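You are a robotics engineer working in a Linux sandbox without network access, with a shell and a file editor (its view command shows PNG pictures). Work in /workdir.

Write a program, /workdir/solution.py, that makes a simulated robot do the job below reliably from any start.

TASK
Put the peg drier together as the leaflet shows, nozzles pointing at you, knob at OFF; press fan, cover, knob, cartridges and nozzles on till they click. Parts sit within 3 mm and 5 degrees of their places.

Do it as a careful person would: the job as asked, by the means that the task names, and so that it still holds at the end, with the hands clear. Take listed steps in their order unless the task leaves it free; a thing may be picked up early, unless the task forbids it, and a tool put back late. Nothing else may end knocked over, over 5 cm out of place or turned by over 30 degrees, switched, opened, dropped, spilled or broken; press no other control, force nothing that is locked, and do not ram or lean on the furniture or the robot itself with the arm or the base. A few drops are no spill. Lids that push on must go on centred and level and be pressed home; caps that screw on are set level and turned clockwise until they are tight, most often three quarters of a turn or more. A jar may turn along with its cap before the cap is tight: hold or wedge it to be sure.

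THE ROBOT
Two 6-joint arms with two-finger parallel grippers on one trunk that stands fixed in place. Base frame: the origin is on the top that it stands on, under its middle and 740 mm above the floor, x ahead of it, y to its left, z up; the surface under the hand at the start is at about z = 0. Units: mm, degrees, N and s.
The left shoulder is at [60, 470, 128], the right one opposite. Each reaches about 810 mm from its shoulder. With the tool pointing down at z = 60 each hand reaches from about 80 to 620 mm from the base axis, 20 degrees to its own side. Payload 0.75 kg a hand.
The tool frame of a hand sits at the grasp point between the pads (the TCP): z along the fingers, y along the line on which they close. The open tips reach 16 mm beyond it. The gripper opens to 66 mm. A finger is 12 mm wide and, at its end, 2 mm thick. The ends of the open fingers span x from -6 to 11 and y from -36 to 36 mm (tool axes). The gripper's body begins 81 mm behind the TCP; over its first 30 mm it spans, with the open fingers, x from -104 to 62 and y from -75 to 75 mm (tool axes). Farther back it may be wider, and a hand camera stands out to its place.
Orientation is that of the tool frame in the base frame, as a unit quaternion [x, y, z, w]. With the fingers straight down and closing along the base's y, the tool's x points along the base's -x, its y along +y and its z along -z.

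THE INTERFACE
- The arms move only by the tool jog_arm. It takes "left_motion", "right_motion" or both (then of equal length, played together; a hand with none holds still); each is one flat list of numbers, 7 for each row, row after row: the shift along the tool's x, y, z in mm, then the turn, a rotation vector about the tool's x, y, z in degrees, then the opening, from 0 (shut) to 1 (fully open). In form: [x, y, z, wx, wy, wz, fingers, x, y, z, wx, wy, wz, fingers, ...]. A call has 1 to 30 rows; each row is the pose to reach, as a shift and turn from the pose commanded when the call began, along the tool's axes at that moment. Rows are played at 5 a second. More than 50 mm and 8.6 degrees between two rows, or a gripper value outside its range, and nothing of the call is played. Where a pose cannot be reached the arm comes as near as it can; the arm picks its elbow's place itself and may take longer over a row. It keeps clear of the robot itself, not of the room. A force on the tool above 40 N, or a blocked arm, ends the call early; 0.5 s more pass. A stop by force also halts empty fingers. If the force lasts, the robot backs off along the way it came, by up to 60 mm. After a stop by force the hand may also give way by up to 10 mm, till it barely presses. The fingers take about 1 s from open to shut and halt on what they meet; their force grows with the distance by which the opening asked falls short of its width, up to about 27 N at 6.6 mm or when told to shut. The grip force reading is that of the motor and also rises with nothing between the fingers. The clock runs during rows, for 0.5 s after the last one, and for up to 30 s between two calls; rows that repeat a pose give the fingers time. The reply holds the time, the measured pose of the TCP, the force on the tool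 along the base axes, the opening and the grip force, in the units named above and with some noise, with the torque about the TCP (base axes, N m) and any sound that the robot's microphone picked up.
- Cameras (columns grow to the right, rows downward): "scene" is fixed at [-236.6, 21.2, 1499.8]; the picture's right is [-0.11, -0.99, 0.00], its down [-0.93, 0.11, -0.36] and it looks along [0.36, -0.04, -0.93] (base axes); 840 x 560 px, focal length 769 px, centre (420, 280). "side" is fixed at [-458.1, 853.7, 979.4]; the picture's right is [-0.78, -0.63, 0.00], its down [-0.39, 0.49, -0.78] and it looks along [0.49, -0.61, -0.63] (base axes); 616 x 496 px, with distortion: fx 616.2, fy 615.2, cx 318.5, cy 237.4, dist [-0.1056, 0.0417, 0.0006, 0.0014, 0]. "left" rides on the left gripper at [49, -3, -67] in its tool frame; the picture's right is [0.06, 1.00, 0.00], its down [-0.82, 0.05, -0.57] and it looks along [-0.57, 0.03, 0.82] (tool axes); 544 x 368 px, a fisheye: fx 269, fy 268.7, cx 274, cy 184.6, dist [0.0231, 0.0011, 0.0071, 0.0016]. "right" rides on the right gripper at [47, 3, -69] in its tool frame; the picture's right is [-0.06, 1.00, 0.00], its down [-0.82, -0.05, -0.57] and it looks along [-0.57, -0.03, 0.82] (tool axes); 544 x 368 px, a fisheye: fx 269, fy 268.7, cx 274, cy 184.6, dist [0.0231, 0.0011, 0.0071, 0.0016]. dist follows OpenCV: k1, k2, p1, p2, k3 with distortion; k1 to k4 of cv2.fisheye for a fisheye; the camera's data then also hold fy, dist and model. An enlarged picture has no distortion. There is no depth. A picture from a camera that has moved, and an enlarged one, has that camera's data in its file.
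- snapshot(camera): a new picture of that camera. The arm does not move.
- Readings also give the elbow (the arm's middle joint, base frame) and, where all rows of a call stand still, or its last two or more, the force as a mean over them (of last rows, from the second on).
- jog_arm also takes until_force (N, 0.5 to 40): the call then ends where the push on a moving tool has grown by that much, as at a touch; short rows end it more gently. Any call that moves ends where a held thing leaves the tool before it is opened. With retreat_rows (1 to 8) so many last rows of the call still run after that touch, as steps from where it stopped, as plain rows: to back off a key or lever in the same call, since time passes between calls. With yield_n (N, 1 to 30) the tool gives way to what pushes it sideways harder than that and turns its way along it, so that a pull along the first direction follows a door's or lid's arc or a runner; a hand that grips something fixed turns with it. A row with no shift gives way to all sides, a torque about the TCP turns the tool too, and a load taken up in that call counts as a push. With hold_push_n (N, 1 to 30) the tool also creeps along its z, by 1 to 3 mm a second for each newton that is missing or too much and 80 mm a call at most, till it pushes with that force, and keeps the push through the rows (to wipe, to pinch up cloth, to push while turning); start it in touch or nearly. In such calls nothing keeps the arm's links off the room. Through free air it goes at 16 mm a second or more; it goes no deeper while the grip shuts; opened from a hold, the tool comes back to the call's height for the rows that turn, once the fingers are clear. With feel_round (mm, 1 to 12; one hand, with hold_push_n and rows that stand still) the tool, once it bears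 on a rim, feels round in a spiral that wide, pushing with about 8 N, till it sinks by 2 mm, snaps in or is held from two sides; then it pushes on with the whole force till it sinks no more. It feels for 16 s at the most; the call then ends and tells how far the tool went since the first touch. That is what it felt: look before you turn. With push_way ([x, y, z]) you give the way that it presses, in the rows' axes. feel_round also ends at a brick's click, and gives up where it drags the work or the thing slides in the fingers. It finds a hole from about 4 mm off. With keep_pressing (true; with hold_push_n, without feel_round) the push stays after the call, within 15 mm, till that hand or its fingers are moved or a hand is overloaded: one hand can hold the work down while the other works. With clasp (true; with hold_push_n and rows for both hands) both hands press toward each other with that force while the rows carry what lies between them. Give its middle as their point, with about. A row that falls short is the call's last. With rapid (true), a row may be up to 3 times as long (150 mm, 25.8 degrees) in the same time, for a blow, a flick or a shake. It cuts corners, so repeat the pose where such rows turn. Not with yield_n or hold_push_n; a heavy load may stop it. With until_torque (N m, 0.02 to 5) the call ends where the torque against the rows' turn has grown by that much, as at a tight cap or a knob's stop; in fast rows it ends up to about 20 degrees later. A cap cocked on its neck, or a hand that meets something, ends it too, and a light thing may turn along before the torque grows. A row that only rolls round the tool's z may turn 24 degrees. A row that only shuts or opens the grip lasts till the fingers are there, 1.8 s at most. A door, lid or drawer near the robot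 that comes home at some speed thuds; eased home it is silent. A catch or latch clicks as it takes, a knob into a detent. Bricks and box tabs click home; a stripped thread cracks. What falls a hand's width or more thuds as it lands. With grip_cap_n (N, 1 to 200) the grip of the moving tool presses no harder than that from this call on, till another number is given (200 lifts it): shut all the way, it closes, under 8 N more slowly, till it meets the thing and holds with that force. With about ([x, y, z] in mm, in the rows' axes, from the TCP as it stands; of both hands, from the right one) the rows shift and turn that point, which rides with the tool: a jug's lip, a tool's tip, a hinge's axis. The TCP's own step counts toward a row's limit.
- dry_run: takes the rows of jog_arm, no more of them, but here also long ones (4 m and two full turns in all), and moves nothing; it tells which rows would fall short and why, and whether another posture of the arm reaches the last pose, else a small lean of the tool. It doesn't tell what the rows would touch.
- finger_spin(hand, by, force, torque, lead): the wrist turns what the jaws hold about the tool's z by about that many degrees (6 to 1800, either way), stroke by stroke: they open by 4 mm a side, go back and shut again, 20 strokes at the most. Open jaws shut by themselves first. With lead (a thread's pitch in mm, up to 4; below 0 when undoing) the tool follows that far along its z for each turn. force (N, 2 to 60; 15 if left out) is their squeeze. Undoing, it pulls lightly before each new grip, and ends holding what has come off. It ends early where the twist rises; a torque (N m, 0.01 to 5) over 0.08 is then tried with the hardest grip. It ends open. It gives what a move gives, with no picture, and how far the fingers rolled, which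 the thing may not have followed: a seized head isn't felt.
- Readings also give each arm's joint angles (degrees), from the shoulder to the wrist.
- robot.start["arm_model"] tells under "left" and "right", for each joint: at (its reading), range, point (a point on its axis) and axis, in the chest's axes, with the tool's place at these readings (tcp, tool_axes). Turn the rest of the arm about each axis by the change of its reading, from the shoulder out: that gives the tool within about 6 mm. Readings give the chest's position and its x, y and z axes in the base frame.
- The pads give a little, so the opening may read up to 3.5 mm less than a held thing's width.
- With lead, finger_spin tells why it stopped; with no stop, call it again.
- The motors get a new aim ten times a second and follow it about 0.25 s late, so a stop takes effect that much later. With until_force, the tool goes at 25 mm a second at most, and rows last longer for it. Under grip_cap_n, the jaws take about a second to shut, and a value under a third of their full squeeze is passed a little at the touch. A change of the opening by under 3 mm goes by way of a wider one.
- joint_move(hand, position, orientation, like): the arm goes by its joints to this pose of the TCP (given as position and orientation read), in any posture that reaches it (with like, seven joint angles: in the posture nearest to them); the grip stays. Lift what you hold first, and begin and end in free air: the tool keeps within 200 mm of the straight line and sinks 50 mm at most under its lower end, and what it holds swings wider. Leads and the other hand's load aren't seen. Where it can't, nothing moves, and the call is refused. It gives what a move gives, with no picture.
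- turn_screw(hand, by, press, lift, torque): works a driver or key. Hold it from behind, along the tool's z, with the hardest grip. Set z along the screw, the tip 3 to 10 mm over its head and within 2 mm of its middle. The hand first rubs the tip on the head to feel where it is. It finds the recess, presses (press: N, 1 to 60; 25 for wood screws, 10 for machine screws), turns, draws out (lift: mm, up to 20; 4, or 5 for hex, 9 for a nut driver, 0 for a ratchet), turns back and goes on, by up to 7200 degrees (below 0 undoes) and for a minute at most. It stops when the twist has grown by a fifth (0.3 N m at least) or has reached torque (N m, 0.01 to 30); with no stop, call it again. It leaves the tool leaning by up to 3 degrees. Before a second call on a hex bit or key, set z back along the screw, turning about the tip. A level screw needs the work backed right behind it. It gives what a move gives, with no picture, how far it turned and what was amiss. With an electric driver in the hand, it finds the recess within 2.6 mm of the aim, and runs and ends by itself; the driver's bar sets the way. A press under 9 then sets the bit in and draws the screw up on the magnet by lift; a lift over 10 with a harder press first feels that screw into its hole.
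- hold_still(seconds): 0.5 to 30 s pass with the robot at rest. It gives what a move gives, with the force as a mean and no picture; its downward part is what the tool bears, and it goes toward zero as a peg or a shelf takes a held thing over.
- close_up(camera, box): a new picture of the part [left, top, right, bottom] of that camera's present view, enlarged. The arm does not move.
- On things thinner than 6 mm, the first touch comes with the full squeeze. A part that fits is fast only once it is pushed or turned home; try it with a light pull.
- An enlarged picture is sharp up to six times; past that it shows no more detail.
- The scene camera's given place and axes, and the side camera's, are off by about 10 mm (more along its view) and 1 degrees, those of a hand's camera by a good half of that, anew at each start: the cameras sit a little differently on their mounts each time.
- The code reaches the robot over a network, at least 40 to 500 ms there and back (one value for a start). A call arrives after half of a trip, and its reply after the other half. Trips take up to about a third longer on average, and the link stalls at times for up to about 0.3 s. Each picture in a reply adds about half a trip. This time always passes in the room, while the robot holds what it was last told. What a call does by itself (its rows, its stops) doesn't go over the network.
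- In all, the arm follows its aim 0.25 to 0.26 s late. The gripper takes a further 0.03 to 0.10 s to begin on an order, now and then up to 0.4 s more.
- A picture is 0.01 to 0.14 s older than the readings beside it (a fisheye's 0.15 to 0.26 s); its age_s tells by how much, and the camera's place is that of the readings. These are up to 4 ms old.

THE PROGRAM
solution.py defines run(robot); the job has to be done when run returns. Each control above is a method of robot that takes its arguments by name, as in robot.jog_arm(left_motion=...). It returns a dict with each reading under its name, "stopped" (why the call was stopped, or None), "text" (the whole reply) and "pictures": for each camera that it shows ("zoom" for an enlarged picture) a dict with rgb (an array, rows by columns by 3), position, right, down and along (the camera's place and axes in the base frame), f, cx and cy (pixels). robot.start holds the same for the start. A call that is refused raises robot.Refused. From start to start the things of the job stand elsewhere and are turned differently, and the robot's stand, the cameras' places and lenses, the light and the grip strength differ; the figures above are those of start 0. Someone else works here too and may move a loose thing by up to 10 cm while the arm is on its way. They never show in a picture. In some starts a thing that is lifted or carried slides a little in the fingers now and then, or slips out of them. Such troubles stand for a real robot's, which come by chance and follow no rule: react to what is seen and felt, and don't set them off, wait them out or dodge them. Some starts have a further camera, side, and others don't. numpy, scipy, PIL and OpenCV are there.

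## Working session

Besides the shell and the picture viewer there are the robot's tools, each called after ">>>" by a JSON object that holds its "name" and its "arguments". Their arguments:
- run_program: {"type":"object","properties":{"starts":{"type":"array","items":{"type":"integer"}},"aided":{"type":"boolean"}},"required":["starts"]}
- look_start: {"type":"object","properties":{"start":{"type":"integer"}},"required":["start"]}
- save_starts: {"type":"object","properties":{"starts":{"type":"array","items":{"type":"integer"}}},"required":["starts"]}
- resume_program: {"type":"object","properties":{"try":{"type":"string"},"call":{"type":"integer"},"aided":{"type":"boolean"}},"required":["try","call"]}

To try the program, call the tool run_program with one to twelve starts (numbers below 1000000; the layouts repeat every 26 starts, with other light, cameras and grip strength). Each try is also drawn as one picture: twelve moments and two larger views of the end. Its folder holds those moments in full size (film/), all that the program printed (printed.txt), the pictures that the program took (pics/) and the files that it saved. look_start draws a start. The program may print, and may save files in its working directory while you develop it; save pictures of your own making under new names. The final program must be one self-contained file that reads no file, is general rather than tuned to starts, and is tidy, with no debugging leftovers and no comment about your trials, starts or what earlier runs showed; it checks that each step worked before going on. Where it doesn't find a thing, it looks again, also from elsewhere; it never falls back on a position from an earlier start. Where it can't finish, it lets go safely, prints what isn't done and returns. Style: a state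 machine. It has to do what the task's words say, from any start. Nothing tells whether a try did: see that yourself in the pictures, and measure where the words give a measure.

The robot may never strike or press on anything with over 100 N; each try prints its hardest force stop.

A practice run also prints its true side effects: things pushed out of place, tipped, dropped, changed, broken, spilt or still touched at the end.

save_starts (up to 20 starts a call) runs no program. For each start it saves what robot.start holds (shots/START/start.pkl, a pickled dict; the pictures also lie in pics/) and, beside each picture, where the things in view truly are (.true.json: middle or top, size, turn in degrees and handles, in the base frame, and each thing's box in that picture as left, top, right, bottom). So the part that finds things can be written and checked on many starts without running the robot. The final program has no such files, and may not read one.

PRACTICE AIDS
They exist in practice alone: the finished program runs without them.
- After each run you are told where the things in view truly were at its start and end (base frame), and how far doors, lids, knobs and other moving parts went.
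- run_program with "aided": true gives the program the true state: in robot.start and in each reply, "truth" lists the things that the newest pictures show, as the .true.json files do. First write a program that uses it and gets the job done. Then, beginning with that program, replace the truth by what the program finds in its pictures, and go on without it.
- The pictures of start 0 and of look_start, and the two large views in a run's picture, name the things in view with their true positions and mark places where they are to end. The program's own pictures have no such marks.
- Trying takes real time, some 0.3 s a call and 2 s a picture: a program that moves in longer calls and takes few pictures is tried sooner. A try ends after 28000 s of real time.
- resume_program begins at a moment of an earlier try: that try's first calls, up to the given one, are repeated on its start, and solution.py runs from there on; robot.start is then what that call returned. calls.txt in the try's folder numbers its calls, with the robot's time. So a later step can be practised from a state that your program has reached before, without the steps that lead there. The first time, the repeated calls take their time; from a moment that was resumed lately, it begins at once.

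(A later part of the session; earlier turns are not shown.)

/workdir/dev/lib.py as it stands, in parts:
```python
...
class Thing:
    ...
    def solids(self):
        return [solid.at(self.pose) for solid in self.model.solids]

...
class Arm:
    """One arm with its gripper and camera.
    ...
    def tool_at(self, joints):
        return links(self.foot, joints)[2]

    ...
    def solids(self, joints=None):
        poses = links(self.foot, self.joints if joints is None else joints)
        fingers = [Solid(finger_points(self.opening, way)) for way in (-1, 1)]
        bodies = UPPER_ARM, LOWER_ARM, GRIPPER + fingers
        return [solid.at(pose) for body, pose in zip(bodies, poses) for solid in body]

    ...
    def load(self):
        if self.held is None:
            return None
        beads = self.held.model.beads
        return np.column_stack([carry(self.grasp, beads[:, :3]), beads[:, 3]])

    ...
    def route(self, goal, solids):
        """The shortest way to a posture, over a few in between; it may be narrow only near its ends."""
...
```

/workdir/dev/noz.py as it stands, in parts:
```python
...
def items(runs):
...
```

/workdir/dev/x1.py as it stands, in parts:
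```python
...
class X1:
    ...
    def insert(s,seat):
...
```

View /workdir/runs/027_start226/film/03_12s.png

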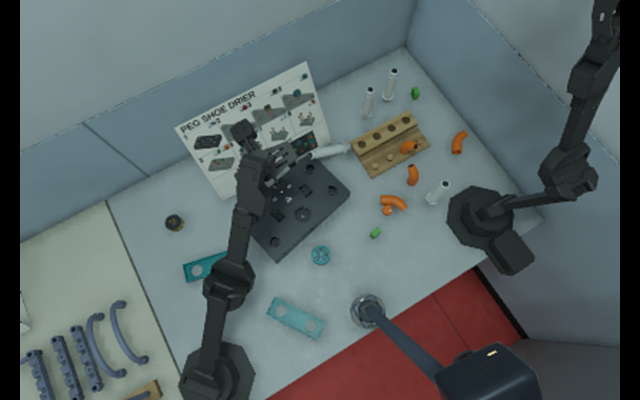

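View /workdir/runs/027_start226/pics/000_scene.png

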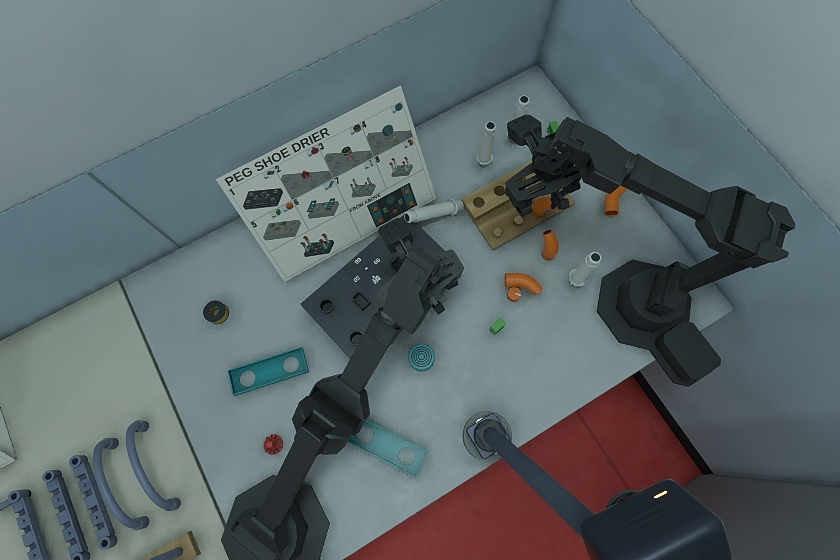

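```bash
cd /workdir && cat src/h_job.py
```

```text
# ---------------------------------------------------------------- the job

UP = np.array([0, 0, 1.0])
MOST_SETBACKS = 40
MOST_MOVES = 90
MOST_STROKES = 8
MOST_CORRECTIONS = 2


class State(Enum):
    CALIBRATE = auto()
    SURVEY = auto()
    SEARCH = auto()
    PLAN = auto()
    TURN_BASE = auto()
    EXAMINE = auto()
    APPROACH = auto()
    DRAG = auto()
    PICK = auto()
    SET_DOWN = auto()
    LINE_UP = auto()
    ENTER = auto()
    PRESS = auto()
    CHECK = auto()
    CORRECT = auto()
    RECOVER = auto()
    INSPECT = auto()
    GIVE_UP = auto()
    DONE = auto()


def halo(points, border):
    """The points, pushed out from their middle by a border."""
    return points + border * unit(points - (points.min(0) + points.max(0)) / 2)


def likeliest_offset(misses):
    """Where an opening most likely lies, given the offsets at which a part stood on its rim."""
    grid = np.array(list(product(np.arange(-3.6, 3.7, 0.3), repeat=2)))
    belief = np.exp(-norm(grid) / 1.1)
    for miss in misses:
        belief *= 1 - 0.92 * np.exp(-(norm(grid - miss) / 0.9) ** 4)
    return grid[(np.exp(-(norm(grid[:, None] - grid) / 0.8) ** 2) @ belief).argmax()]


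class Job:
    """The state machine: each state is the method of its name, and gives the next state."""

    def __init__(self, robot):
        self.robot, self.world = robot, World()
        self.arms = [Arm(robot, side) for side in SHOULDERS]
        self.planner = Planner(self.world, self.arms)
        self.rough_room = TRUNK + [CLUTTER]
        self.scene_error = np.eye(4)
        self.calibrated = False
        self.move, self.stroke, self.goal, self.misses = NO_MOVE, None, None, []
        self.setbacks = self.moves = self.strokes = self.searches = self.line_ups = self.checks = 0

    def run(self):
        state = State.CALIBRATE
        while state is not State.DONE:
            try:
                state = getattr(self, state.name.lower())()
            except (Setback, self.robot.Refused) as trouble:
                print(f"{state.name}: {trouble}")
                self.blame(state)
                state = State.RECOVER if self.setbacks < MOST_SETBACKS else State.GIVE_UP

    def blame(self, state):
        """Counts a setback, and makes the planner shun the pose of the hand at which it came."""
        self.setbacks += 1
        if state in (State.APPROACH, State.DRAG, State.PICK):
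            self.planner.failures.append((self.move.arm, self.move.tool))
        elif state in (State.SET_DOWN, State.LINE_UP, State.ENTER, State.PRESS, State.CHECK, State.CORRECT):
            self.planner.failures.append((self.move.arm, self.tool_for(0)))

    # -------- moving and looking

    def obstacles(self, arm):
        others = [solid for other in self.arms if other is not arm for solid in other.solids()]
        return (self.rough_room or self.world.obstacles()) + others

    def travel(self, arm, joints):
        arm.travel(joints, self.obstacles(arm))

    def stow(self, but=None):
        for arm in sorted(self.arms, key=lambda arm: -arm.tool[Z, 3]):
            if arm is not but and np.abs(arm.joints - STOWED).max() > 5:
                self.travel(arm, STOWED)

    def overview(self, swung=None):
        """A view from the scene camera, with the arms stowed or with one swung in to show what it hid."""
        self.stow(but=swung)
        if swung:
            self.travel(swung, SWUNG_IN[swung.side])
        view = scene_view(self.robot)
        view.pose, view.screens = self.scene_error @ view.pose, [solid for arm in self.arms for solid in arm.solids()]
        return view

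    def further_views(self):
        """Yields views from above with each arm swung in, then from the hands' cameras all over the table."""
        world, eye = self.world, self.robot.start["pictures"]["scene"]["position"]
        for arm in sorted(self.arms, key=lambda arm: norm(place_of(arm.foot) - eye)):
            yield self.overview(arm)
        grid = [np.array([x, y, 0.0]) for y in (-420, -140, 140, 420) for x in (130, 380, 590)]
        for place in [thing.middle for thing in world.refuted[-1:]] + [place_of(world.base.pose)] + grid:
            for arm in sorted(self.arms, key=lambda arm: norm(place_of(arm.foot) - place)):
                self.stow(but=arm)
                postures, leans = viewpoints(arm, place, 400 - 40 * (self.searches % 3), self.obstacles(arm))
                if len(postures):
                    self.travel(arm, postures[(leans + 0.1 * norm(postures - arm.joints)).argmin()])
                    yield arm.look(place + ring(230))
                    break

    def look(self, arm, points, subject):
        """A picture from the hand's camera, in which all things but the subject may block the sight."""
        view = arm.look(points)
        view.screens += self.world.things([subject])
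        if arm.held and arm.held is not subject:
            view.screens += arm.carried.solids()
        return view

    def sight(self, arm, thing):
        """Measures a resting part with the hand's camera; forgets it if it is not there."""
        view, model = self.look(arm, halo(thing.corners, 22), thing), thing.model
        guesses = [thing.pose]
        if view.pose[Z, Z] < -0.4:
            turns = turn(Z, np.arange(-16, 17, 8.0) if model.period or not thing.upright else [0])
            guesses += search(view, model, shift(*thing.middle) @ turns @ shift(*-thing.middle) @ thing.pose, 20)[:1]
        pose, agreement = best_of(fit([view], model, guess, play_of(thing), 4, tries=6) for guess in guesses)
        if agreement < 0.7:
            crooked = fit([view], model, pose, [8, 8, 6, 6, 6, 10], 8, tries=10)
            pose, agreement = crooked if crooked[1] > 0.85 else (pose, agreement)
        if agreement < 0.55 or likeness(view, Thing(model, pose)) < 0.4:
            self.world.forget(thing)
            raise Setback(f"the {model.name} is not where it was")
        thing.pose, thing.examined = pose, True

    def measure_held(self, arm):
        """Measures how the part sits between the fingers, searching widely if it has slid."""
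        model = arm.held.model
        if arm.opening < HOLDS[model].widths.min() - 8:
            raise Setback(f"the {model.name} slipped out")
        agreement = self.fit_held(arm, 10, [(0, 0)], [1.5, 2, 1.5, 0.5, 1.2, 0.8], 4)
        if agreement < 0.8:
            grasp, slips = arm.grasp, product(range(-36, 37, 9), np.array([0, -0.1, 0.1, -0.2, 0.2]) * model.height)
            self.fit_held(arm, 35, slips, [6, 2, 6, 1, 8, 6], 8)
            better = self.fit_held(arm, 10, [(0, 0)], [3, 2, 3, 0.5, 3, 2], 4)
            arm.grasp, agreement = best_of([(grasp, agreement + 0.08), (arm.grasp, better)])
        if agreement < 0.55:
            raise Setback(f"the {model.name} does not show in the hand")

    def fit_held(self, arm, border, slips, spread, reach):
        """Fits the held part to a new picture, starting from each slip: a turn in the pads and a slide along it."""
        view = arm.look(halo(arm.carried.corners, border))
        pad = arm.tool @ shift(z=PAD)
        guesses = [pad @ turn(Y, angle) @ inv(pad) @ arm.carried.pose @ shift(z=slide) for angle, slide in slips]
        pose, agreement = best_of(fit([view], arm.held.model, guess, spread, reach, pad, 1 + 5 // len(guesses))
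                                  for guess in guesses)
        arm.grasp = inv(arm.tool) @ pose
        return agreement

    def measure_base(self, arm, point):
        """The base's pose as the hand's camera sees it round a point."""
        base, pivot = self.world.base, shift(point[X], point[Y], DECK)
        view = self.look(arm, np.vstack([carry(pivot, ring(115)), point + ring(40)]), base)
        pose, agreement = fit([view], BASE, base.pose, [3, 3, 0.4, 0.2, 0.2, 0.8], 4, pivot)
        if agreement < 0.75:
            pose, agreement = best_of([(pose, agreement + 0.1),
                                       fit([view], BASE, base.pose, [15, 15, 0.4, 0.2, 0.2, 5], 14, pivot, 15)])
        if agreement < 0.65:
            raise Setback("the base is not where it was")
        if agreement > 0.85 or norm(motion_of(inv(base.pose) @ pose) * [1, 1, 0, 0, 0, 2]) > 4:
            base.pose = level(pose, DECK)
        return pose

    def measure_seat(self, arm, seat):
        """The base's pose, bent so that the seat's opening lies where the hand's camera sees it."""
        world = self.world
        spot = world.base.pose @ shift(*place_of(seat.pose)[:2])
        mouth = shift(z=seat.pose[Z, 3] + seat.entry) @ spot
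        if seat.model not in (TUBE, NOZZLE):
            return self.measure_base(arm, place_of(mouth))
        model, guess, tilt = (COLLAR, spot, 0.1) if seat.model is TUBE else (TUBE, shift(z=-20) @ spot, 0.6)
        view = arm.look(carry(mouth, np.vstack([ring(40, 10), ring(40, -30)])))
        view.screens += arm.carried.solids() + world.beside(spot)
        pose, agreement = fit([view], model, guess, [4, 4, 0.3, tilt, tilt, 0.1], 6, mouth, 12)
        if agreement < 0.55:
            raise Setback(f"the seat for the {seat.model.name} is not where it was")
        return pose @ inv(guess) @ world.base.pose

    def askew(self, degrees):
        """Whether the base's front looks past the robot by more than this."""
        return abs(wrap(yaw_of(self.world.base.pose) - FACING)) > degrees

    def height(self):
        """How far the held part is above its seat."""
        return self.move.arm.carried.pose[Z, 3] - self.goal[Z, 3]

    def offset(self):
        """How far the held part is beside its seat."""
        return (place_of(self.move.arm.carried.pose) - place_of(self.goal))[:2]

    def tool_for(self, height, offset=(0, 0)):
        """The tool's pose that holds the part so far above and beside its goal."""
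        return shift(*offset, height) @ self.goal @ inv(self.move.arm.grasp)

    def touch_down(self, arm, height):
        """Lowers the held part in small steps till it bears on something near this height, or is well past it."""
        stalls = 0
        while self.height() > height - 5 and stalls < np.clip(2 + (self.height() - height) // 2, 2, 4):
            before = self.height()
            arm.lower(1.5)
            stalls = stalls + 1 if before - self.height() < 0.5 else 0

    def take(self):
        """Moves the open hand onto the part and shuts it."""
        arm, thing, choice, hold, tool = attrgetter("arm", "thing", "choice", "hold", "tool")(self.move)
        arm.line(tool @ shift(z=-36), 10)
        arm.home_in(tool @ shift(z=-16), PAD_POINT, tool[:3, Z], 1.0)
        arm.ease(tool @ shift(z=-8), PAD_POINT)
        arm.ease(tool, PAD_POINT)
        arm.set_grip(0)
        if abs(arm.opening + 1.5 - hold.widths[choice[1]]) > 4:
            thing.examined = False
            raise Setback(f"the fingers did not shut on the {thing.model.name}")
        pad = shift(z=PAD)
        slip = motion_of(inv(arm.tool @ pad) @ tool @ pad) * [1, 0, 1, 0, 1, np.isfinite(hold.widths).all()]
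        arm.grasp = pad @ pose_of(slip) @ inv(pad) @ inv(hold.grasps[choice])
        arm.held = self.world.in_hand = thing
        self.world.loose.remove(thing)

    def let_go(self, arm, pose):
        """Opens the hand while it bears down lightly, and draws it back from the part, which stays at the pose."""
        thing, hold = arm.held, HOLDS[arm.held.model]
        arm.press(arm.tool, place_of(arm.grasp), 3)
        arm.set_grip(hold.opening)
        self.drop_claim(arm)
        thing.pose = pose
        self.world.loose.append(thing)
        arm.line(arm.tool @ shift(z=-hold.back), 9, 0.3)

    def drop_claim(self, arm):
        arm.held, self.world.in_hand = None, None

    # -------- states: finding out

    def calibrate(self):
        """Finds the base, and corrects both arms and the scene camera by looking at it."""
        world, sightings = self.world, {}
        for arm in self.arms:
            arm.take_aim(arm.command)
        view = self.overview()
        seen = find_base(view)
        world.base.pose = level(seen, DECK)
        world.find_fixtures(view)
        self.rough_room = TRUNK + [CLUTTER] + [solid.grown(25) for solid in world.walls() + world.leaflet.solids()]
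        for arm in self.arms:
            self.stow(but=arm)
            for joints in calibration_postures(arm, place_of(world.base.pose), self.obstacles(arm)):
                self.travel(arm, joints)
                close = arm.look(world.base.corners)
                radius = 70 if len(sightings.get(arm, ())) < 2 else 30
                guess = search(close, BASE, world.base.pose @ turn(Z, np.arange(-10, 11, 2.0)), radius)[0]
                pose, agreement = fit([close], BASE, guess, [20, 20, 20, 5, 5, 5], 10, tries=10)
                if agreement > 0.6:
                    sightings.setdefault(arm, []).append((arm.joints - arm.offsets, inv(close.pose) @ pose))
                    misfits = adjust(sightings, world.base)
        if min(len(sightings.get(arm, ())) for arm in self.arms) < 5 or np.sort(misfits)[-2] > 2.5:
            raise Setback("the sightings of the base do not agree")
        self.scene_error = world.base.pose @ inv(seen) @ self.scene_error
        self.calibrated = True
        return State.SURVEY

    def survey(self):
        """Finds everything from above."""
        world, view = self.world, self.overview()
        world.follow_base(view)
        if self.rough_room:
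            world.find_fixtures(view)
        for arm in self.arms:
            arm.bounds = world.walls() + TRUNK + world.leaflet.solids()
        world.review(view)
        world.find_parts(view)
        return State.SEARCH

    def search(self):
        """Looks from elsewhere for the parts that are missing; it takes weaker signs after each search in vain."""
        world, views = self.world, self.further_views()
        self.rough_room = world.obstacles() + [CLUTTER]
        while not world.complete and (view := next(views, None)):
            world.find_parts(view)
        self.searches = 0 if world.complete else self.searches + 1
        world.caution, self.rough_room = CAUTION / (1 + self.searches ** 2), None
        return State.PLAN

    def plan(self):
        """Chooses what to do next."""
        world = self.world
        self.moves, self.line_ups, self.checks, self.misses = self.moves + 1, 0, 0, []
        step = next((step for step in world.steps if not all(seat.filled for seat in step)), None)
        if self.moves > MOST_MOVES:
            return State.GIVE_UP
        if world.in_hand:
            self.move = self.planner.put_away(self.move)
            return State.GIVE_UP if self.move is NO_MOVE else State.SET_DOWN
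        collars_free = not any(thing.model is TRAY for thing in world.seated)
        if self.askew(8 if self.strokes and not world.seated else 20) and collars_free and self.strokes < MOST_STROKES:
            move, self.stroke = self.planner.next_for_base()
            if self.stroke:
                return State.TURN_BASE
            if move is NO_MOVE:
                self.strokes += 3
                world.doubt()
                raise Setback("there is no way to turn the base")
        elif step is None:
            return State.INSPECT
        else:
            move = self.planner.next_move(step)
        if move is NO_MOVE:
            self.setbacks += MOST_SETBACKS // 8
            world.doubt(step[0].model)
            raise Setback(f"no {step[0].model.name} can be brought to its place")
        self.move = move
        self.stow(but=move.arm)
        return State.APPROACH if move.thing.upright or move.thing.examined else State.EXAMINE

    def examine(self):
        """Finds out from two sides how a part lies."""
        arm, thing, views = self.move.arm, self.move.thing, []
        thing.examined = True
        postures = viewpoints(arm, thing.middle, 190 + thing.model.radius, self.obstacles(arm), 15)[0]
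        ways, last = unit(place_of(arm.tool_at(postures) @ arm.camera) - thing.middle), UP
        for apart in (0.0, 0.6) if len(postures) else ():
            chosen = (200 * np.abs(norm(ways - last) - apart) + 0.2 * norm(postures - arm.joints)).argmin()
            self.travel(arm, postures[chosen])
            views, last = views + [self.look(arm, thing.middle + ring(thing.model.radius + 45), thing)], ways[chosen]
        if views:
            guesses = [thing] + [guess for view in views for _, guess in
                                 self.world.explanations(view, thing.model, view.pixels(thing.middle), [])]
            pose, agreement = best_of(fit(views, thing.model, guess.pose, [8, 8, 6, 6, 6, 10], 4, tries=2)
                                      for guess in guesses)
            if agreement * max(likeness(view, Thing(thing.model, pose)) for view in views) < 0.45:
                self.world.forget(thing)
                raise Setback(f"the {thing.model.name} is not where it was")
            thing.pose = squared(thing.model, pose)
        return State.PLAN

    # -------- states: handling

    def turn_base(self):
        """Grips two opposite collars and takes the base along its path, pulling the harder the more it lags."""
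        (path, tools), self.strokes = self.stroke, self.strokes + 1
        self.stow(but=self.arms[0])
        for arm in self.arms:
            arm.grip = COLLAR_OPENING / FULL_OPENING
            self.travel(arm, arm.solve(tools[arm][0]))
            tool = level(self.measure_base(arm, place_of(tools[arm][1])), DECK) @ inv(path[0]) @ tools[arm][1]
            if norm(place_of(tool) - place_of(tools[arm][1])) > 20:
                raise Setback("the base is not where it was")
            arm.line(shift(z=28) @ tool, 10)
            arm.home_in(shift(z=6) @ tool, PAD_POINT, -UP, 1.0)
            arm.ease(shift(z=3) @ tool, PAD_POINT)
            arm.ease(tool, PAD_POINT)
            arm.set_grip(0)
        grips = {arm: inv(path[0]) @ arm.tool for arm in self.arms}
        pulls = {arm: np.array([0, 0, 2.0]) for arm in self.arms}
        for pose in [*path[1:], path[-1], path[-1]]:
            if any(abs(arm.opening - 32) > 4 for arm in self.arms):
                raise Setback("the fingers are not on the collars")
            jog_together({arm: arm.drag(pose @ grips[arm], pulls[arm]) for arm in self.arms})
            self.world.base.pose = pose
            for arm in self.arms:
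                pulls[arm][:2] = 0.8 * pulls[arm][:2] - 0.25 * arm.miss(pose @ grips[arm], PAD_POINT)[:2]
        for arm in self.arms:
            arm.play([arm.command_for(arm.joints, 0)])
        for arm in self.arms:
            arm.set_grip(COLLAR_OPENING)
            arm.line(shift(z=50) @ arm.tool, 8)
        return State.SURVEY

    def approach(self):
        """Brings the open hand before the part and looks at it."""
        move, planned = self.move, self.move.thing.pose
        move.arm.grip = move.hold.opening / FULL_OPENING
        self.travel(move.arm, move.arm.solve(move.tool @ shift(z=-move.hold.back)))
        self.sight(move.arm, move.thing)
        if norm(motion_of(inv(planned) @ move.thing.pose)) > 12:
            return State.PLAN
        return State.DRAG if move.dragged else State.PICK

    def drag(self):
        """Hooks the fingers into a tray and pulls it clear of what hems it in."""
        arm, thing, tool = self.move.arm, self.move.thing, self.move.tool
        pull = place_of(self.move.goal) - place_of(thing.pose)
        arm.line(tool @ shift(z=-20), 10)
        arm.ease(tool, PAD_POINT)
        arm.line(shift(*pull + HOOK_PLAY * unit(pull)) @ tool, 5)
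        thing.pose = self.move.goal
        arm.line(self.move.tool, 8)
        arm.line(self.move.tool @ shift(z=-HOOK.back), 9)
        self.sight(arm, thing)
        return State.PLAN

    def pick(self):
        """Grips the part and lifts it."""
        arm = self.move.arm
        self.take()
        arm.line(shift(z=45) @ arm.tool, 8)
        arm.clicked = False
        return State.LINE_UP if self.move.seat else State.SET_DOWN

    def set_down(self):
        """Stands or lays the held part on the table."""
        arm, thing, self.goal = self.move.arm, self.move.thing, self.move.goal
        self.travel(arm, arm.solve(self.tool_for(40)))
        with suppress(Setback):
            self.measure_held(arm)
        arm.line(self.tool_for(14), 9)
        arm.ease(self.tool_for(5), place_of(arm.grasp))
        self.touch_down(arm, 0)
        self.let_go(arm, shift(*self.offset()) @ self.goal)
        self.sight(arm, thing)
        return State.PLAN

    def line_up(self):
        """Holds the part beside its seat and measures the one against the other."""
        arm, seat, world = self.move.arm, self.move.seat, self.world
        self.goal, self.line_ups = world.base.pose @ self.move.goal, self.line_ups + 1
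        if self.line_ups > 3:
            raise Setback(f"the {seat.model.name} does not go home")
        posture, shown = self.peek(arm, seat)
        self.travel(arm, posture)
        self.measure_held(arm)
        if shown > 0.1:
            self.goal = self.measure_seat(arm, seat) @ self.move.goal
        arm.line(self.tool_for(seat.entry + 22), 10)
        return State.ENTER

    def peek(self, arm, seat):
        """A posture over the seat, so far aside that the camera sees past the part, and the share of it that shows."""
        offsets = np.vstack([ring(distance, height, 12) for distance in (20, 35, 50, 75, 105) for height in (0, 45)])
        offsets = np.vstack([offsets, np.zeros(3)])
        tools = shift(*offsets.T) @ self.tool_for(seat.entry + 30)
        joints = arm.solve(tools)
        joints, tools, offsets = (each[slack(joints) > -2] for each in (joints, tools, offsets))
        if not len(joints):
            raise Setback(f"the {arm.side} arm cannot reach the seat")
        gaps = arm.gaps(joints, self.obstacles(arm), load=arm.load(), limit=12)
        edges = carry(self.goal, ring(16, seat.entry))
        if seat.model not in (TUBE, NOZZLE):
            edges = carry(self.world.base.pose, BASE.marks["bright"][:, :3])
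            edges = edges[norm(edges - place_of(self.goal)).argsort()[:240:4]]
        in_hand = [solid.at(inv(arm.tool)) for solid in arm.fingers() + arm.carried.solids()]
        around = self.world.beside(self.goal)
        shown = np.array([arm.sees(carry(inv(tool), edges), in_hand + [solid.at(inv(tool)) for solid in around]).mean()
                          for tool in tools])
        best = (gaps / 6 + 1.5 * np.sqrt(shown) + 6 * shown.clip(0, 0.2) - norm(offsets) / 120).argmax()
        return joints[best], shown[best]

    def enter(self):
        """Lowers the part into the seat's opening, trying beside it where it stands on the rim."""
        arm, entry, misses = self.move.arm, self.move.seat.entry, self.misses
        for _ in range(3 + self.line_ups):
            offset = likeliest_offset(misses)
            arm.ease(self.tool_for(entry + 16, offset), place_of(arm.grasp))
            if misses:
                self.measure_held(arm)
            arm.home_in(self.tool_for(entry, offset), place_of(arm.grasp), -UP, 0.35)
            if norm(self.offset() - offset) < 2.2:
                self.touch_down(arm, entry)
                if self.height() < entry - 3 or arm.clicked:
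                    return State.PRESS
                misses.append(self.offset())
        arm.line(self.tool_for(entry + 30), 8)
        return State.LINE_UP

    def press(self):
        """Pushes the part down, harder where it does not give, till it clicks or is home."""
        arm, seat, force = self.move.arm, self.move.seat, 0
        offset = self.offset()
        while force < (28 if seat.clicks else 14) and not arm.clicked:
            before = self.height()
            if force:
                arm.press(self.tool_for(before - 3.5, (offset + self.offset()) / 2), place_of(arm.grasp), force)
            else:
                arm.lower(3.5)
            if before - self.height() < 1:
                if not seat.clicks and force and self.height() < seat.slack:
                    break
                force += 5
        if not arm.clicked and self.height() > seat.slack:
            arm.line(self.tool_for(seat.entry + 30, self.offset()), 6)
            return State.LINE_UP
        return State.CHECK

    def check(self):
        """Lets go of the part and measures how it sits."""
        arm, thing, seat, home = self.move.arm, self.move.thing, self.move.seat, self.goal
        self.checks += 1
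        if arm.held:
            self.let_go(arm, home)
        if seat.model in (NOZZLE, FILTER) and self.checks <= MOST_CORRECTIONS:
            self.face(arm, thing)
        view = self.look(arm, halo(thing.corners, 14), thing)
        pose, agreement = best_of(fit([view], seat.model, shift(z=height) @ home, [2, 2, 1, 2, 2, 4], 4, home, 6)
                                  for height in (0, seat.entry))
        thing.pose = pose if agreement > 0.5 else home
        tilt = tilt_of(thing.pose)
        rise = thing.pose[Z, 3] - home[Z, 3] + 25 * np.radians(tilt)
        shows_home = (agreement > 0.5 or seat.model is FAN) and rise < seat.slack and tilt < 4.5
        if not (arm.clicked or shows_home):
            raise Setback(f"the {seat.model.name} does not sit in its place")
        twist = abs(wrap(yaw_of(thing.pose) - yaw_of(home))) * (seat.model in (KNOB, NOZZLE))
        crooked = max(twist, (tilt - 1.5) * (seat.model is NOZZLE)) > 2.5 + 20 * max(0.9 - agreement, 0)
        if self.checks <= MOST_CORRECTIONS and (crooked or seat.clicks and not arm.clicked):
            return State.CORRECT
        self.world.loose.remove(thing)
        seat.filled, arm.clicked = True, False
        return State.PLAN

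    def face(self, arm, thing):
        """Moves the camera if it sees a nozzle from the side or the filter from above, where a turn hardly shows."""
        axis, bound = (X, 0.6) if thing.model is NOZZLE else (Z, 0.8)

        def blindness(tools):
            return np.abs(unit(place_of(tools @ arm.camera) - thing.middle) @ thing.pose[:3, axis]) / (1 - bound)

        if blindness(arm.tool) > bound / (1 - bound):
            postures = viewpoints(arm, thing.middle, 170, self.obstacles(arm), 15)[0]
            if len(postures):
                costs = 130 * blindness(arm.tool_at(postures)) + norm(postures - arm.joints)
                self.travel(arm, postures[costs.argmin()])

    def correct(self):
        """Grips the seated part again, to set it straight and to press it home."""
        arm = self.move.arm
        self.travel(arm, arm.solve(self.move.tool @ shift(z=-self.move.hold.back)))
        self.take()
        arm.press(self.tool_for(self.height(), self.offset()), place_of(arm.grasp), 5)
        return State.PRESS

    # -------- states: recovering and ending

    def recover(self):
        """Takes each hand back from whatever it touches."""
        for arm in self.arms:
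            arm.settle()
            if arm.held and arm.clicked and self.line_ups:
                return State.CHECK
            if arm.held and arm.opening < HOLDS[arm.held.model].widths.min() - 8:
                self.drop_claim(arm)
            if not arm.held and arm.grip == 0:
                arm.set_grip(max(arm.opening + 15, COLLAR_OPENING))
            if not self.rough_room:
                arm.back_off(self.obstacles(arm))
        if self.checks and self.move.arm.clicked:
            return State.CHECK
        return State.SURVEY if self.calibrated else State.CALIBRATE

    def inspect(self):
        """Takes the hands clear."""
        self.stow()
        print("Not done: turning the drier to the robot" if self.askew(20) else "The drier is put together.")
        return State.DONE

    def give_up(self):
        """Sets down what is held, takes the hands clear and tells what is not done."""
        for action in (self.recover, self.free_hand, self.stow):
            with suppress(Setback, self.robot.Refused):
                action()
        left = [seat.model.name for seat in self.world.seats if not seat.filled]
        print("Not done:", ", ".join(left) or "turning the drier to the robot")
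        return State.DONE

    def free_hand(self):
        if self.world.in_hand:
            self.move = self.planner.put_away(self.move)
            if self.move is not NO_MOVE:
                self.set_down()


def run(robot):
    Job(robot).run()
```

>>> {"name": "save_starts", "arguments": {"starts": [226]}}

```text
shots/226: start.pkl, pics/000_scene.true.json, pics/000_right.true.json, pics/000_left.true.json, pics/000_side.true.json
```

```bash
cd /workdir && cat dev/harness.py; cat dev/fake.py
```

```text
# ===== development harness (not part of the final program)
import sys as _sys, pickle as _pk, time as _time, os as _os, traceback as _tb
_sys.path.insert(0,'/workdir/dev')
np.set_printoptions(linewidth=200,suppress=True,precision=1)
class Logged:
    def __init__(s,robot): s._r=robot; s.start=robot.start; s.Refused=robot.Refused; s.n=0; s.last=robot.start; s.truth=robot.start.get('truth'); s.f=open('texts.txt','w'); s.t=0; s.pic=None
    def __getattr__(s,name):
        def call(**k):
            r=getattr(s._r,name)(**k); s.n+=1
            if 'left_position' in r: s.last=r; s.t=r['time_s']
            if r.get('truth'): s.truth=r['truth']
            e=extra(r); s.pending=(s.n,name,k,{a:b for a,b in r.items() if a not in('pictures','text')},e); s.dump()
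            s.f.write(f"#{s.n} {name} {({a:(b if not a.endswith('_motion') else (len(b)//7,b[-7:])) for a,b in k.items()})}\n"+e+'\n'); s.f.flush()
            if name=='jog_arm' and ('heard' in e or r['stopped'] or 'reach' in e): note('   !',' | '.join(x for x in e.split(' | ')[1:] if not x.startswith('stops so'))[:200])
            return r
        return call
    def dump(s):
        n,name,k,r,e=s.pending; job=globals().get('JOB'); arms=getattr(job,'arms',[])
        row=dict(n=n,name=name,args=k,reply=r,extra=e,state=getattr(job,'state',None),goal=getattr(job,'goal',None),base=job.world.base.pose if hasattr(job,'world') else None,
                 arms={a.side:dict(aim=a.aim,cal=(a.offsets,a.mount,a.foot),held=a.held and a.held.model.name,grasp=a.grasp) for a in arms})
        with open('calls.pkl','ab') as f: _pk.dump(row,f)
def extra(r): return ' | '.join(l for l in r['text'].split('\n') if l and not l.startswith(('left_','right_','chest','left joints','right joints','truth')))
_log=None
def note(*a):
    global _log
    _log=_log or open('log.txt','w'); print(*a,file=_log,flush=True)
NAMES={'peg drier base':BASE,'air filter':FILTER,'drip tray':TRAY,'riser tube':TUBE,'fan wheel':FAN,'filter cover':COVER,'timer knob':KNOB,'scent cartridge':CARTRIDGE,'air nozzle':NOZZLE}
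def save_view(view,items,name):
    import dbg
    _os.makedirs('fits',exist_ok=True)
    cv2.imwrite(f'fits/{name}.jpg',dbg.draw(view,items,text=name),[1,80])
    _pk.dump(dict(jpg=cv2.imencode('.jpg',(view.rgb*140).clip(0,255).astype('u1'),[1,97])[1],f=view.f,centre=view.centre,pose=view.pose,
                  screens=[(s.corners.astype('f4'),s.planes.astype('f4')) for s in view.screens if len(view.rgb)>600 or s.hides(view.eye,view.eye+600*unit(s.corners[:3]*.9+.1*s.corners.mean(0)-view.eye),0).any()],items=[(m.name,p) for m,p in items]),open(f'fits/{name}.pkl','wb'))
def _install(r):
    g=globals(); fit0=fit; play0=Arm.play; inner=[0]
    def fit1(views,model,pose,spread,reach,pivot=None,tries=5):
        out=fit0(views,model,pose,spread,reach,pivot,tries); caller=_sys._getframe(1)
        while caller.f_code.co_name=='<genexpr>' or caller.f_code.co_name=='best_of': caller=caller.f_back
        who=caller.f_code.co_name
        if who=='fit_held' and tries==1: return out
        if who in ('sight','measure_held','measure_base','line_up','check','calibrate','examine','inspect','fit_held','measure_seat'):
            inner[0]+=1; name=f'{r.n:04d}_{who}_{model.name}'; pv=shift(*carry(pose,[model.middle])[0]) if pivot is None else pivot
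            if who!='examine' or out[1]>.6: note(f'    fit {name} a={out[1]:.2f}',motion_of(inv(pv)@out[0]@inv(pose)@pv))
            v=views[-1]
            if out[1]>=getattr(v,'best',{}).get(name,0): v.best={**getattr(v,'best',{}),name:out[1]}; save_view(v,[(model,out[0])],name)
        return out
    g['fit']=fit1
    find0=World.find_parts
    def find1(w,view):
        find0(w,view); save_view(view,[(t.model,t.pose) for t in w.loose+[w.base]],f'{r.n:04d}_survey')
        note('    missing',[m.name for m in HOLDS for _ in range(w.missing(m))],'base',place_of(w.base.pose),yaw_of(w.base.pose).round(1))
    World.find_parts=find1
    def traced(name):
        f0=getattr(Arm,name)
        def f(arm,goal,point,*a,**k):
            try: return f0(arm,goal,point,*a,**k)
            finally: note(f'      {name}{a or ""} #{r.n} miss',arm.miss(goal,point),'rot',motion_of(inv(goal)@arm.tool)[3:],*(['h',JOB.height().round(1),'off',JOB.offset()] if arm.held and JOB.state in ('enter','press') else []),'F',np.array(r.last[arm.side+'_ft_force']).round(0))
        setattr(Arm,name,f)
    traced('ease'); traced('press')
    peek0=Job.peek
    def peek1(job,arm,seat):
        q,sh=peek0(job,arm,seat); note('    peek',place_of(arm.tool_at(q))-place_of(job.tool_for(seat.entry+30)),f'shown {sh:.2f} q3 {q[2]:.0f}'); return q,sh
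    Job.peek=peek1
    touch0=Job.touch_down; lower0=Arm.lower; hs=[]
    def lower1(arm,d):
        lower0(arm,d); hs.append(JOB.height())
    def touch1(job,arm,h):
        hs[:]=[job.height()]; o=job.offset(); n=r.n
        try: touch0(job,arm,h)
        finally: note(f'      touch({h}) #{n}-{r.n}',np.array(hs),'off',o,job.offset(),'F',np.array(r.last[arm.side+'_ft_force']).round(0))
    Arm.lower=lower1; Job.touch_down=touch1
    def state(name):
        f0=getattr(Job,name)
        def f(job):
            global JOB
            JOB=job; job.state=name; c=_time.process_time(); note(f'{name.upper()} #{r.n} t={r.t:.0f}')
            try: return f0(job)
            except (Setback,r.Refused) as e: note('  SETBACK',e,f'#{r.n}'); raise
            finally:
                m=job.move
                if name=='plan' and m.arm: h=m.hold; note('  ==',m.arm.side,m.thing.model.name,m.thing.middle.round(0),f'tilt {tilt_of(m.thing.pose):.0f} lean {h.leans[m.choice[0],0]} head {HEADINGS[m.choice[1]]} cost {m.cost:.1f}','seat' if m.seat else 'drag' if m.dragged else 'table',place_of(m.goal),f'cpu {_time.process_time()-c:.1f}')
                if name=='pick': note('    opening',m.arm.opening)
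                if name in ('check','set_down','calibrate','survey') and r.truth:
                    P=job.world.base.pose if name in ('calibrate','survey') else job.goal; model=BASE if name in ('calibrate','survey') else m.thing.model
                    tb=[t for t in r.truth if NAMES.get(t['name']) is BASE]
                    for t in r.truth:
                        d=np.array(t['centre'])-carry(P,[model.middle])[0]
                        if NAMES.get(t['name']) is model and norm(d[:2])<40: note('    truth-goal',d,'yaw',wrap(t['yaw']-yaw_of(P)).round(1),'tilt',t['tilt'])
        setattr(Job,name,f)
    for s in State:
        if s is not State.DONE: state(s.name.lower())
def run(robot):
    import builtins; said=[]
    def quiet(*a,**k):
        if 'file' in k: return builtins.print(*a,**k)
        said.append(' '.join(map(str,a)))
    globals()['print']=quiet
    r=Logged(robot); _install(r); job=Job(r)
    try: job.run()
    except Exception: builtins.print(_tb.format_exc()[-900:]); note(_tb.format_exc())
    builtins.print(said[-1][:200] if said else '',f'calls {r.n} t={r.t:.0f} cpu={_time.process_time():.0f} setbacks {job.setbacks}')
"""a crude stand-in robot to shake out errors before a real try (kinematics only, blank pictures, surveyed world from dev/worlds)"""
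import sys,pickle,json,os,numpy as np
sys.path.insert(0,os.environ.get('SOL','/workdir')); import solution as S
from scipy.spatial.transform import Rotation
class R:
    class Refused(Exception): pass
    def __init__(s,n):
        s.start=pickle.load(open(f'/workdir/shots/{n}/start.pkl','rb'))
        s.a={h:S.Arm(s,h) for h in S.SHOULDERS}; s.p={h:s.a[h].reading for h in s.a}; s.c=dict(s.p); s.o={h:66 for h in s.a}; s.t=0
    def rep(s,text=''):
        r=dict(stopped=None,text=text,time_s=s.t)
        for h in s.p: r.update({h+"_joint angles":[0],h+"_ft_torque":[0,0,0],h+"_gripper_force":0}); r.update({h+'_position':list(s.p[h][:3,3]),h+'_orientation':list(Rotation.from_matrix(s.p[h][:3,:3]).as_quat()),h+'_opening':s.o[h],h+'_ft_force':[0,0,0]})
        return r
    def to(s,h,P):
        s.c[h]=P; f=s.a[h].nominal; q=S.solve(f,s.p[h]); c=S.solve(f,P); g=S.sag_of(c); c=c+g; fr=S.FRICTION+S.FRICTION_PER_LOAD*abs(g); q=np.clip(q,c-fr,c+fr); s.p[h]=S.links(f,q)[2]; assert np.isfinite(q).all()
        J=getattr(S,'JOB',None)
        if J and J.state in('press','set_down') and J.move.arm.side==h and J.move.arm.held:
            d=(s.p[h]@J.move.arm.grasp)[2,3]-J.goal[2,3]
            if d<0: s.p[h]=S.shift(z=-d)@s.p[h]
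    def jog_arm(s,**k):
        J=S.JOB
        for h in s.p:
            if h+'_motion' in k:
                m=np.array(k[h+'_motion']).reshape(-1,7); P=S.pose_of(np.vstack([np.zeros(6),m[:,:6]])); d=S.motion_of(S.inv(P[:-1])@P[1:])
                assert len(m)<=30 and S.norm(d[:,:3]).max()<50 and S.norm(d[:,3:]).max()<8.6,d
                for Q in s.c[h]@P[1:]: s.to(h,Q)
                s.o[h]=m[-1,6]*66 or (S.HOLDS[J.move.thing.model].widths[J.move.choice[1]]-1.5 if J.state!='turn_base' and J.move.arm and J.move.arm.side==h else 32); s.t+=.5+.2*len(m)
        return s.rep('snap' if J.state=='press' and J.move.seat.clicks and J.height()<1 else '')
    def hold_still(s,seconds): s.t+=seconds; return s.rep()
    def joint_move(s,hand,position,orientation,like=None):
        P=S.shift(*position); P[:3,:3]=Rotation.from_quat(orientation).as_matrix(); s.to(hand,P); s.t+=.8; return s.rep()
    def close_up(s,camera,box):
        s.t+=1
        if camera=='scene': return dict(text='',pictures=dict(zoom=s.start['pictures']['scene']))
        C=s.p[camera]@s.a[camera].bracket
        return dict(text='',pictures=dict(zoom=dict(rgb=np.full((544,544,3),100,'u1'),f=400,cx=272,cy=272,position=C[:3,3],right=C[:3,0],down=C[:3,1],along=C[:3,2])))
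if __name__=='__main__':
    n=int(sys.argv[1]); os.makedirs(f'/tmp/fake/{n}',exist_ok=True); os.chdir(f'/tmp/fake/{n}'); d=pickle.load(open(f'/workdir/dev/worlds/{n%26}.pkl','rb')); M={m.name:m for m in S.HOLDS}
    if n>=26:
        rng=np.random.default_rng(n); w=S.World(); w.table.pose,w.leaflet.pose,w.rack.pose,w.base.pose=d['fix']; w.loose=[S.Thing(M[k],p) for k,p in d['loose']]
        for i in rng.permutation(len(w.loose))[:6]:
            t=w.loose[i]
            if t.corners[:,2].min()>5 or not t.upright: continue
            for _ in range(30):
                a=rng.uniform(0,6.283); P=S.shift(*(rng.uniform(40,100)*np.array([np.cos(a),np.sin(a)])))@t.pose@S.turn(2,rng.uniform(-20,20))
                if t.model.lies and rng.random()<.15: P=S.shift(*P[:2,3])@S.turn(2,rng.uniform(0,360))@t.model.lies[rng.integers(len(t.model.lies))]
                u=S.Thing(t.model,P)
                if u.gap(w.fixtures()+w.things([t]))>5 and (abs(S.carry(S.inv(w.table.pose),u.corners)[:,:2])<(395,595)).all(): t.pose=P; break
        d['loose']=[(t.model.name,t.pose) for t in w.loose]; pickle.dump(d,open('world.pkl','wb'))
    S.fit=lambda v,m,p,*a,**k:(p,1.0); S.search=lambda v,m,ps,r,b=():[ps[len(ps)//2]]; S.save_view=lambda *a:None; S.likeness=lambda *a:1; S.find_base=lambda v:d['fix'][3]
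    def ff(w,v): w.table.pose,w.leaflet.pose,w.rack.pose=d['fix'][:3]
    def fp(w,v):
        if not w.loose and not w.seated and not lost: w.loose=[S.Thing(M[k],p) for k,p in d['loose']]
        w.loose+=lost; lost.clear()
    lost=[]; d0=S.World.doubt
    def doubt(w,*m):
        b=list(w.loose); d0(w,*m); lost.extend(t for t in b if t not in w.loose)
    S.World.doubt=doubt
    S.World.find_fixtures=ff; S.World.find_parts=fp; S.World.review=lambda w,v:None; S.World.explanations=lambda *a:[]
    r=R(n%26); S.run(r)
```

```bash
cd /workdir && export OMP_NUM_THREADS=1 && cat > /tmp/t226.py <<'E'
import sys,pickle,numpy as np
sys.path.insert(0,'/workdir/dev'); import lib as S
np.set_printoptions(precision=1,suppress=True,linewidth=200)
st=pickle.load(open('shots/226/start.pkl','rb'))
for k,v in st.items():
    if k not in('pictures','arm_model','text','truth'): print(k,v)
class R: start=st
arms=[S.Arm(R,s) for s in S.SHOULDERS]
for a in arms: print(a.side,a.joints)
l,r=arms
r.reading=r.tool_at(S.STOWED)
ob=S.TRUNK+[S.CLUTTER]+r.solids()
print(l.route(S.STOWED,ob))
print(st['arm_model']['left'])
E
python /tmp/t226.py; python - <<'E'
import pickle,numpy as np,glob,sys
sys.path.insert(0,'/workdir/dev'); import lib as S
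np.set_printoptions(precision=1,suppress=True,linewidth=200)
for n in sorted(int(p.split('/')[-2]) for p in glob.glob('/workdir/shots/*/start.pkl')):
    st=pickle.load(open(f'/workdir/shots/{n}/start.pkl','rb'))
    print(n,st['left_joint angles'],st['right_joint angles'])
E
```

```text
stopped None
time_s 0.0
left_position [288.6, 3.9, 233.3]
left_orientation [0.002, 1.0, 0.009, -0.004]
left_ft_force [-0.4, 0.5, -3.9]
left_ft_torque [0.21, 0.09, 0.04]
left_opening 65.9
left_gripper_force 0.0
left_joint angles [63.9, 49.0, 0.0, 10.3, 0.1, 121.9, 63.6]
left_elbow [177.1, 232.8, 279.6]
right_position [312.5, -278.0, 290.2]
right_orientation [-0.001, 1.0, -0.005, -0.005]
right_ft_force [-0.2, -0.3, 0.3]
right_ft_torque [0.02, -0.03, 0.0]
right_opening 66.2
right_gripper_force 0.1
right_joint angles [37.3, -6.4, 0.0, 85.5, -0.1, 101.8, 37.1]
right_elbow [80.9, -455.3, 435.3]
chest position [-0.0, 0.2, 128.1]
chest axes [[1.0, 0.0004, 0.0], [-0.0004, 1.0, 0.0], [0.0, 0.0, 1.0]]
left [-63.9  46.7  15.    0.1 119.5 -63.6]
right [ 37.3  -6.4  85.5  -0.1 101.8  37.2]
[[-63.9  46.7  15.    0.1 119.5 -63.6]
 [  0.  -12.   38.    0.   30.    0. ]]
{'at': [63.86, 48.98, 0.0, 10.32, 0.08, 121.89, 63.59], 'range': [[-175.0, 175.0], [-104.0, 70.0], [0.0, 0.0], [2.0, 178.0], [-175.0, 175.0], [-105.0, 126.0], [-175.0, 175.0]], 'point': [[60.0, 470.0, -48.0], [60.0, 470.0, 0.0], [60.0, 470.0, 0.0], [176.9, 231.7, 152.0], [252.7, 77.3, 254.1], [290.6, 0.1, 305.1], [289.5, 2.0, 200.4]], 'axis': [[0.0, 0.0, -1.0], [0.8977, 0.4405, 0.0], [0.0, 0.0, 0.0], [0.8977, 0.4405, 0.0], [-0.3788, 0.772, -0.5104], [0.898, 0.4399, -0.0011], [0.0102, -0.0182, 0.9998]], 'slides': [False, False, False, False, False, False, False], 'tcp': [288.6, 3.7, 105.4], 'tool_axes': [[-0.9999, 0.0046, 0.0095], [0.0047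, 0.9998, 0.0182], [-0.0094, 0.0182, -0.9998]]}
0 [55.4, 39.1, 0.0, 29.0, 0.0, 112.9, 55.1] [49.0, -3.9, 0.0, 74.2, 0.1, 110.4, 48.8]
1 [52.4, 19.2, 0.0, 62.0, 0.1, 99.7, 52.0] [50.9, 12.4, 0.0, 62.4, 0.0, 105.9, 50.6]
2 [0.1, -3.4, 0.0, 85.9, -0.2, 98.2, 0.1] [17.7, -8.9, 0.0, 90.8, 0.1, 99.0, 17.6]
3 [63.6, 40.9, 0.0, 25.6, 0.0, 114.5, 63.3] [37.4, -5.5, 0.0, 84.5, 0.2, 101.8, 37.3]
4 [53.3, 24.3, 0.0, 54.2, 0.0, 102.5, 53.0] [0.1, -3.9, 0.0, 93.4, -0.1, 91.3, 0.1]
5 [62.7, 32.1, 0.0, 41.3, 0.1, 107.7, 62.4] [37.1, -7.3, 0.0, 86.5, 0.0, 101.6, 36.9]
6 [55.1, 35.6, 0.0, 35.4, 0.0, 110.0, 54.7] [39.8, 3.5, 0.0, 83.9, 0.0, 93.4, 39.5]
7 [53.9, 30.0, 0.0, 39.7, 0.0, 111.3, 53.5] [49.9, 4.0, 0.0, 83.2, 0.0, 93.7, 49.6]
8 [0.2, -3.1, 0.0, 84.7, -0.2, 99.3, 0.1] [29.8, -0.6, 0.0, 80.8, -0.1, 100.7, 29.7]
9 [0.1, -19.1, 0.0, 91.0, -0.1, 108.9, 0.1] [36.1, -12.0, 0.0, 82.9, 0.1, 109.7, 35.9]
10 [55.4, 38.8, 0.0, 29.3, 0.0, 112.9, 55.1] [37.2, -5.3, 0.0, 77.5, 0.1, 108.6, 36.9]
11 [63.9, 46.2, 0.0, 15.5, 0.2, 119.2, 63.5] [-0.1, -4.0, 0.0, 94.7, 0.0, 90.1, -0.2]
12 [60.5, 17.6, 0.0, 55.5, 0.0, 107.8, 60.2] [50.7, 9.0, 0.0, 76.9, 0.0, 95.1, 50.4]
13 [54.8, 33.0, 0.0, 39.9, 0.0, 108.1, 54.3] [40.2, 5.5, 0.0, 81.4, 0.0, 94.0, 40.0]
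14 [62.6, 32.1, 0.0, 41.2, 0.0, 107.7, 62.4] [-0.2, -3.9, 0.0, 93.6, 0.0, 91.2, -0.2]
15 [0.2, -2.9, 0.0, 82.7, -0.1, 101.1, 0.2] [1.6, -11.8, 0.0, 91.2, -0.1, 101.5, 1.5]
16 [55.9, 44.5, 0.0, 18.8, 0.0, 117.8, 55.5] [59.8, 1.1, 0.0, 76.4, 0.1, 103.4, 59.5]
17 [61.7, 27.5, 0.0, 43.8, 0.1, 109.8, 61.4] [50.1, 7.1, 0.0, 67.7, 0.0, 106.2, 49.8]
18 [63.7, 44.1, 0.0, 19.2, 0.1, 117.6, 63.4] [36.0, -12.7, 0.0, 86.4, -0.1, 107.1, 35.9]
19 [60.1, 14.1, 0.0, 60.4, 0.1, 106.4, 59.8] [49.9, 4.9, 0.0, 71.7, 0.0, 104.3, 49.6]
20 [55.3, 38.3, 0.0, 30.3, 0.0, 112.5, 55.0] [-0.1, -4.0, 0.0, 93.9, 0.1, 90.9, -0.2]
21 [-0.2, -3.1, 0.0, 84.2, 0.0, 99.9, -0.2] [35.5, -19.6, 0.0, 99.4, -0.1, 101.0, 35.3]
22 [63.4, 38.9, 0.0, 29.1, 0.0, 112.9, 63.1] [49.0, -4.9, 0.0, 79.9, 0.0, 105.8, 48.7]
23 [63.6, 39.9, 0.0, 27.5, 0.0, 113.6, 63.2] [36.8, -6.9, 0.0, 76.2, -0.1, 111.5, 36.5]
24 [50.2, 6.3, 0.0, 80.3, 0.0, 94.4, 50.0] [61.1, 23.8, 0.0, 45.3, 0.0, 111.7, 60.9]
25 [55.3, 37.5, 0.0, 31.9, 0.0, 111.5, 55.0] [49.5, 3.0, 0.0, 71.6, 0.1, 106.2, 49.2]
26 [63.2, 37.0, 0.0, 32.8, 0.0, 111.2, 62.9] [36.0, -12.6, 0.0, 85.4, -0.1, 108.0, 35.9]
28 [0.1, -3.9, 0.0, 99.2, -0.1, 85.4, 0.1] [36.0, -11.5, 0.0, 80.9, 0.1, 111.4, 35.8]
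29 [63.1, 35.3, 0.0, 35.8, 0.0, 109.9, 62.7] [15.4, -6.6, 0.0, 82.3, 0.1, 105.2, 15.3]
30 [55.5, 39.3, 0.0, 28.4, 0.0, 113.3, 55.2] [0.2, -3.9, 0.0, 93.5, -0.1, 91.2, 0.1]
31 [63.3, 37.7, 0.0, 31.4, 0.1, 112.0, 63.0] [49.5, 1.0, 0.0, 78.4, 0.0, 101.3, 49.1]
32 [55.6, 40.3, 0.0, 26.6, 0.0, 114.0, 55.2] [49.2, -1.7, 0.0, 81.5, 0.0, 101.0, 49.0]
33 [62.9, 33.4, 0.0, 38.9, 0.1, 108.6, 62.5] [50.0, 4.8, 0.0, 77.1, 0.0, 98.9, 49.8]
34 [55.7, 41.2, 0.0, 25.1, 0.0, 114.8, 55.4] [38.0, -3.2, 0.0, 83.7, 0.0, 100.4, 37.8]
35 [62.9, 34.5, 0.0, 37.0, 0.0, 109.5, 62.7] [35.9, -16.1, 0.0, 104.7, 0.1, 92.0, 35.7]
36 [0.1, -19.4, 0.0, 91.9, -0.1, 108.1, -0.1] [36.7, -8.0, 0.0, 80.2, 0.2, 108.5, 36.6]
37 [63.9, 46.9, 0.0, 14.1, 0.2, 119.9, 63.5] [-0.1, -4.0, 0.0, 94.7, 0.1, 90.2, -0.2]
38 [52.9, 21.5, 0.0, 58.8, 0.0, 100.7, 52.5] [50.6, 9.8, 0.0, 69.1, 0.0, 102.1, 50.2]
39 [55.6, 41.1, 0.0, 25.5, 0.0, 114.6, 55.3] [38.1, -3.4, 0.0, 92.0, 0.2, 92.1, 37.9]
40 [55.0, 35.0, 0.0, 36.2, 0.0, 109.8, 54.7] [-0.2, -3.9, 0.0, 93.6, 0.0, 91.2, -0.2]
41 [63.4, 37.7, 0.0, 31.6, 0.1, 111.7, 62.9] [15.7, 1.3, 0.0, 82.3, -0.1, 97.4, 15.6]
42 [54.0, 28.2, 0.0, 48.0, 0.0, 104.8, 53.7] [59.8, 1.5, 0.0, 78.3, 0.1, 100.9, 59.5]
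43 [54.3, 30.0, 0.0, 44.8, 0.1, 106.3, 54.0] [50.7, 9.4, 0.0, 76.1, 0.1, 95.4, 50.3]
44 [63.6, 42.4, 0.0, 22.6, 0.1, 116.1, 63.4] [28.2, -4.8, 0.0, 81.6, -0.1, 104.0, 28.1]
45 [60.7, 19.2, 0.0, 54.9, 0.1, 106.8, 60.5] [51.6, 16.0, 0.0, 61.1, 0.0, 103.9, 51.3]
226 [63.9, 49.0, 0.0, 10.3, 0.1, 121.9, 63.6] [37.3, -6.4, 0.0, 85.5, -0.1, 101.8, 37.1]
```

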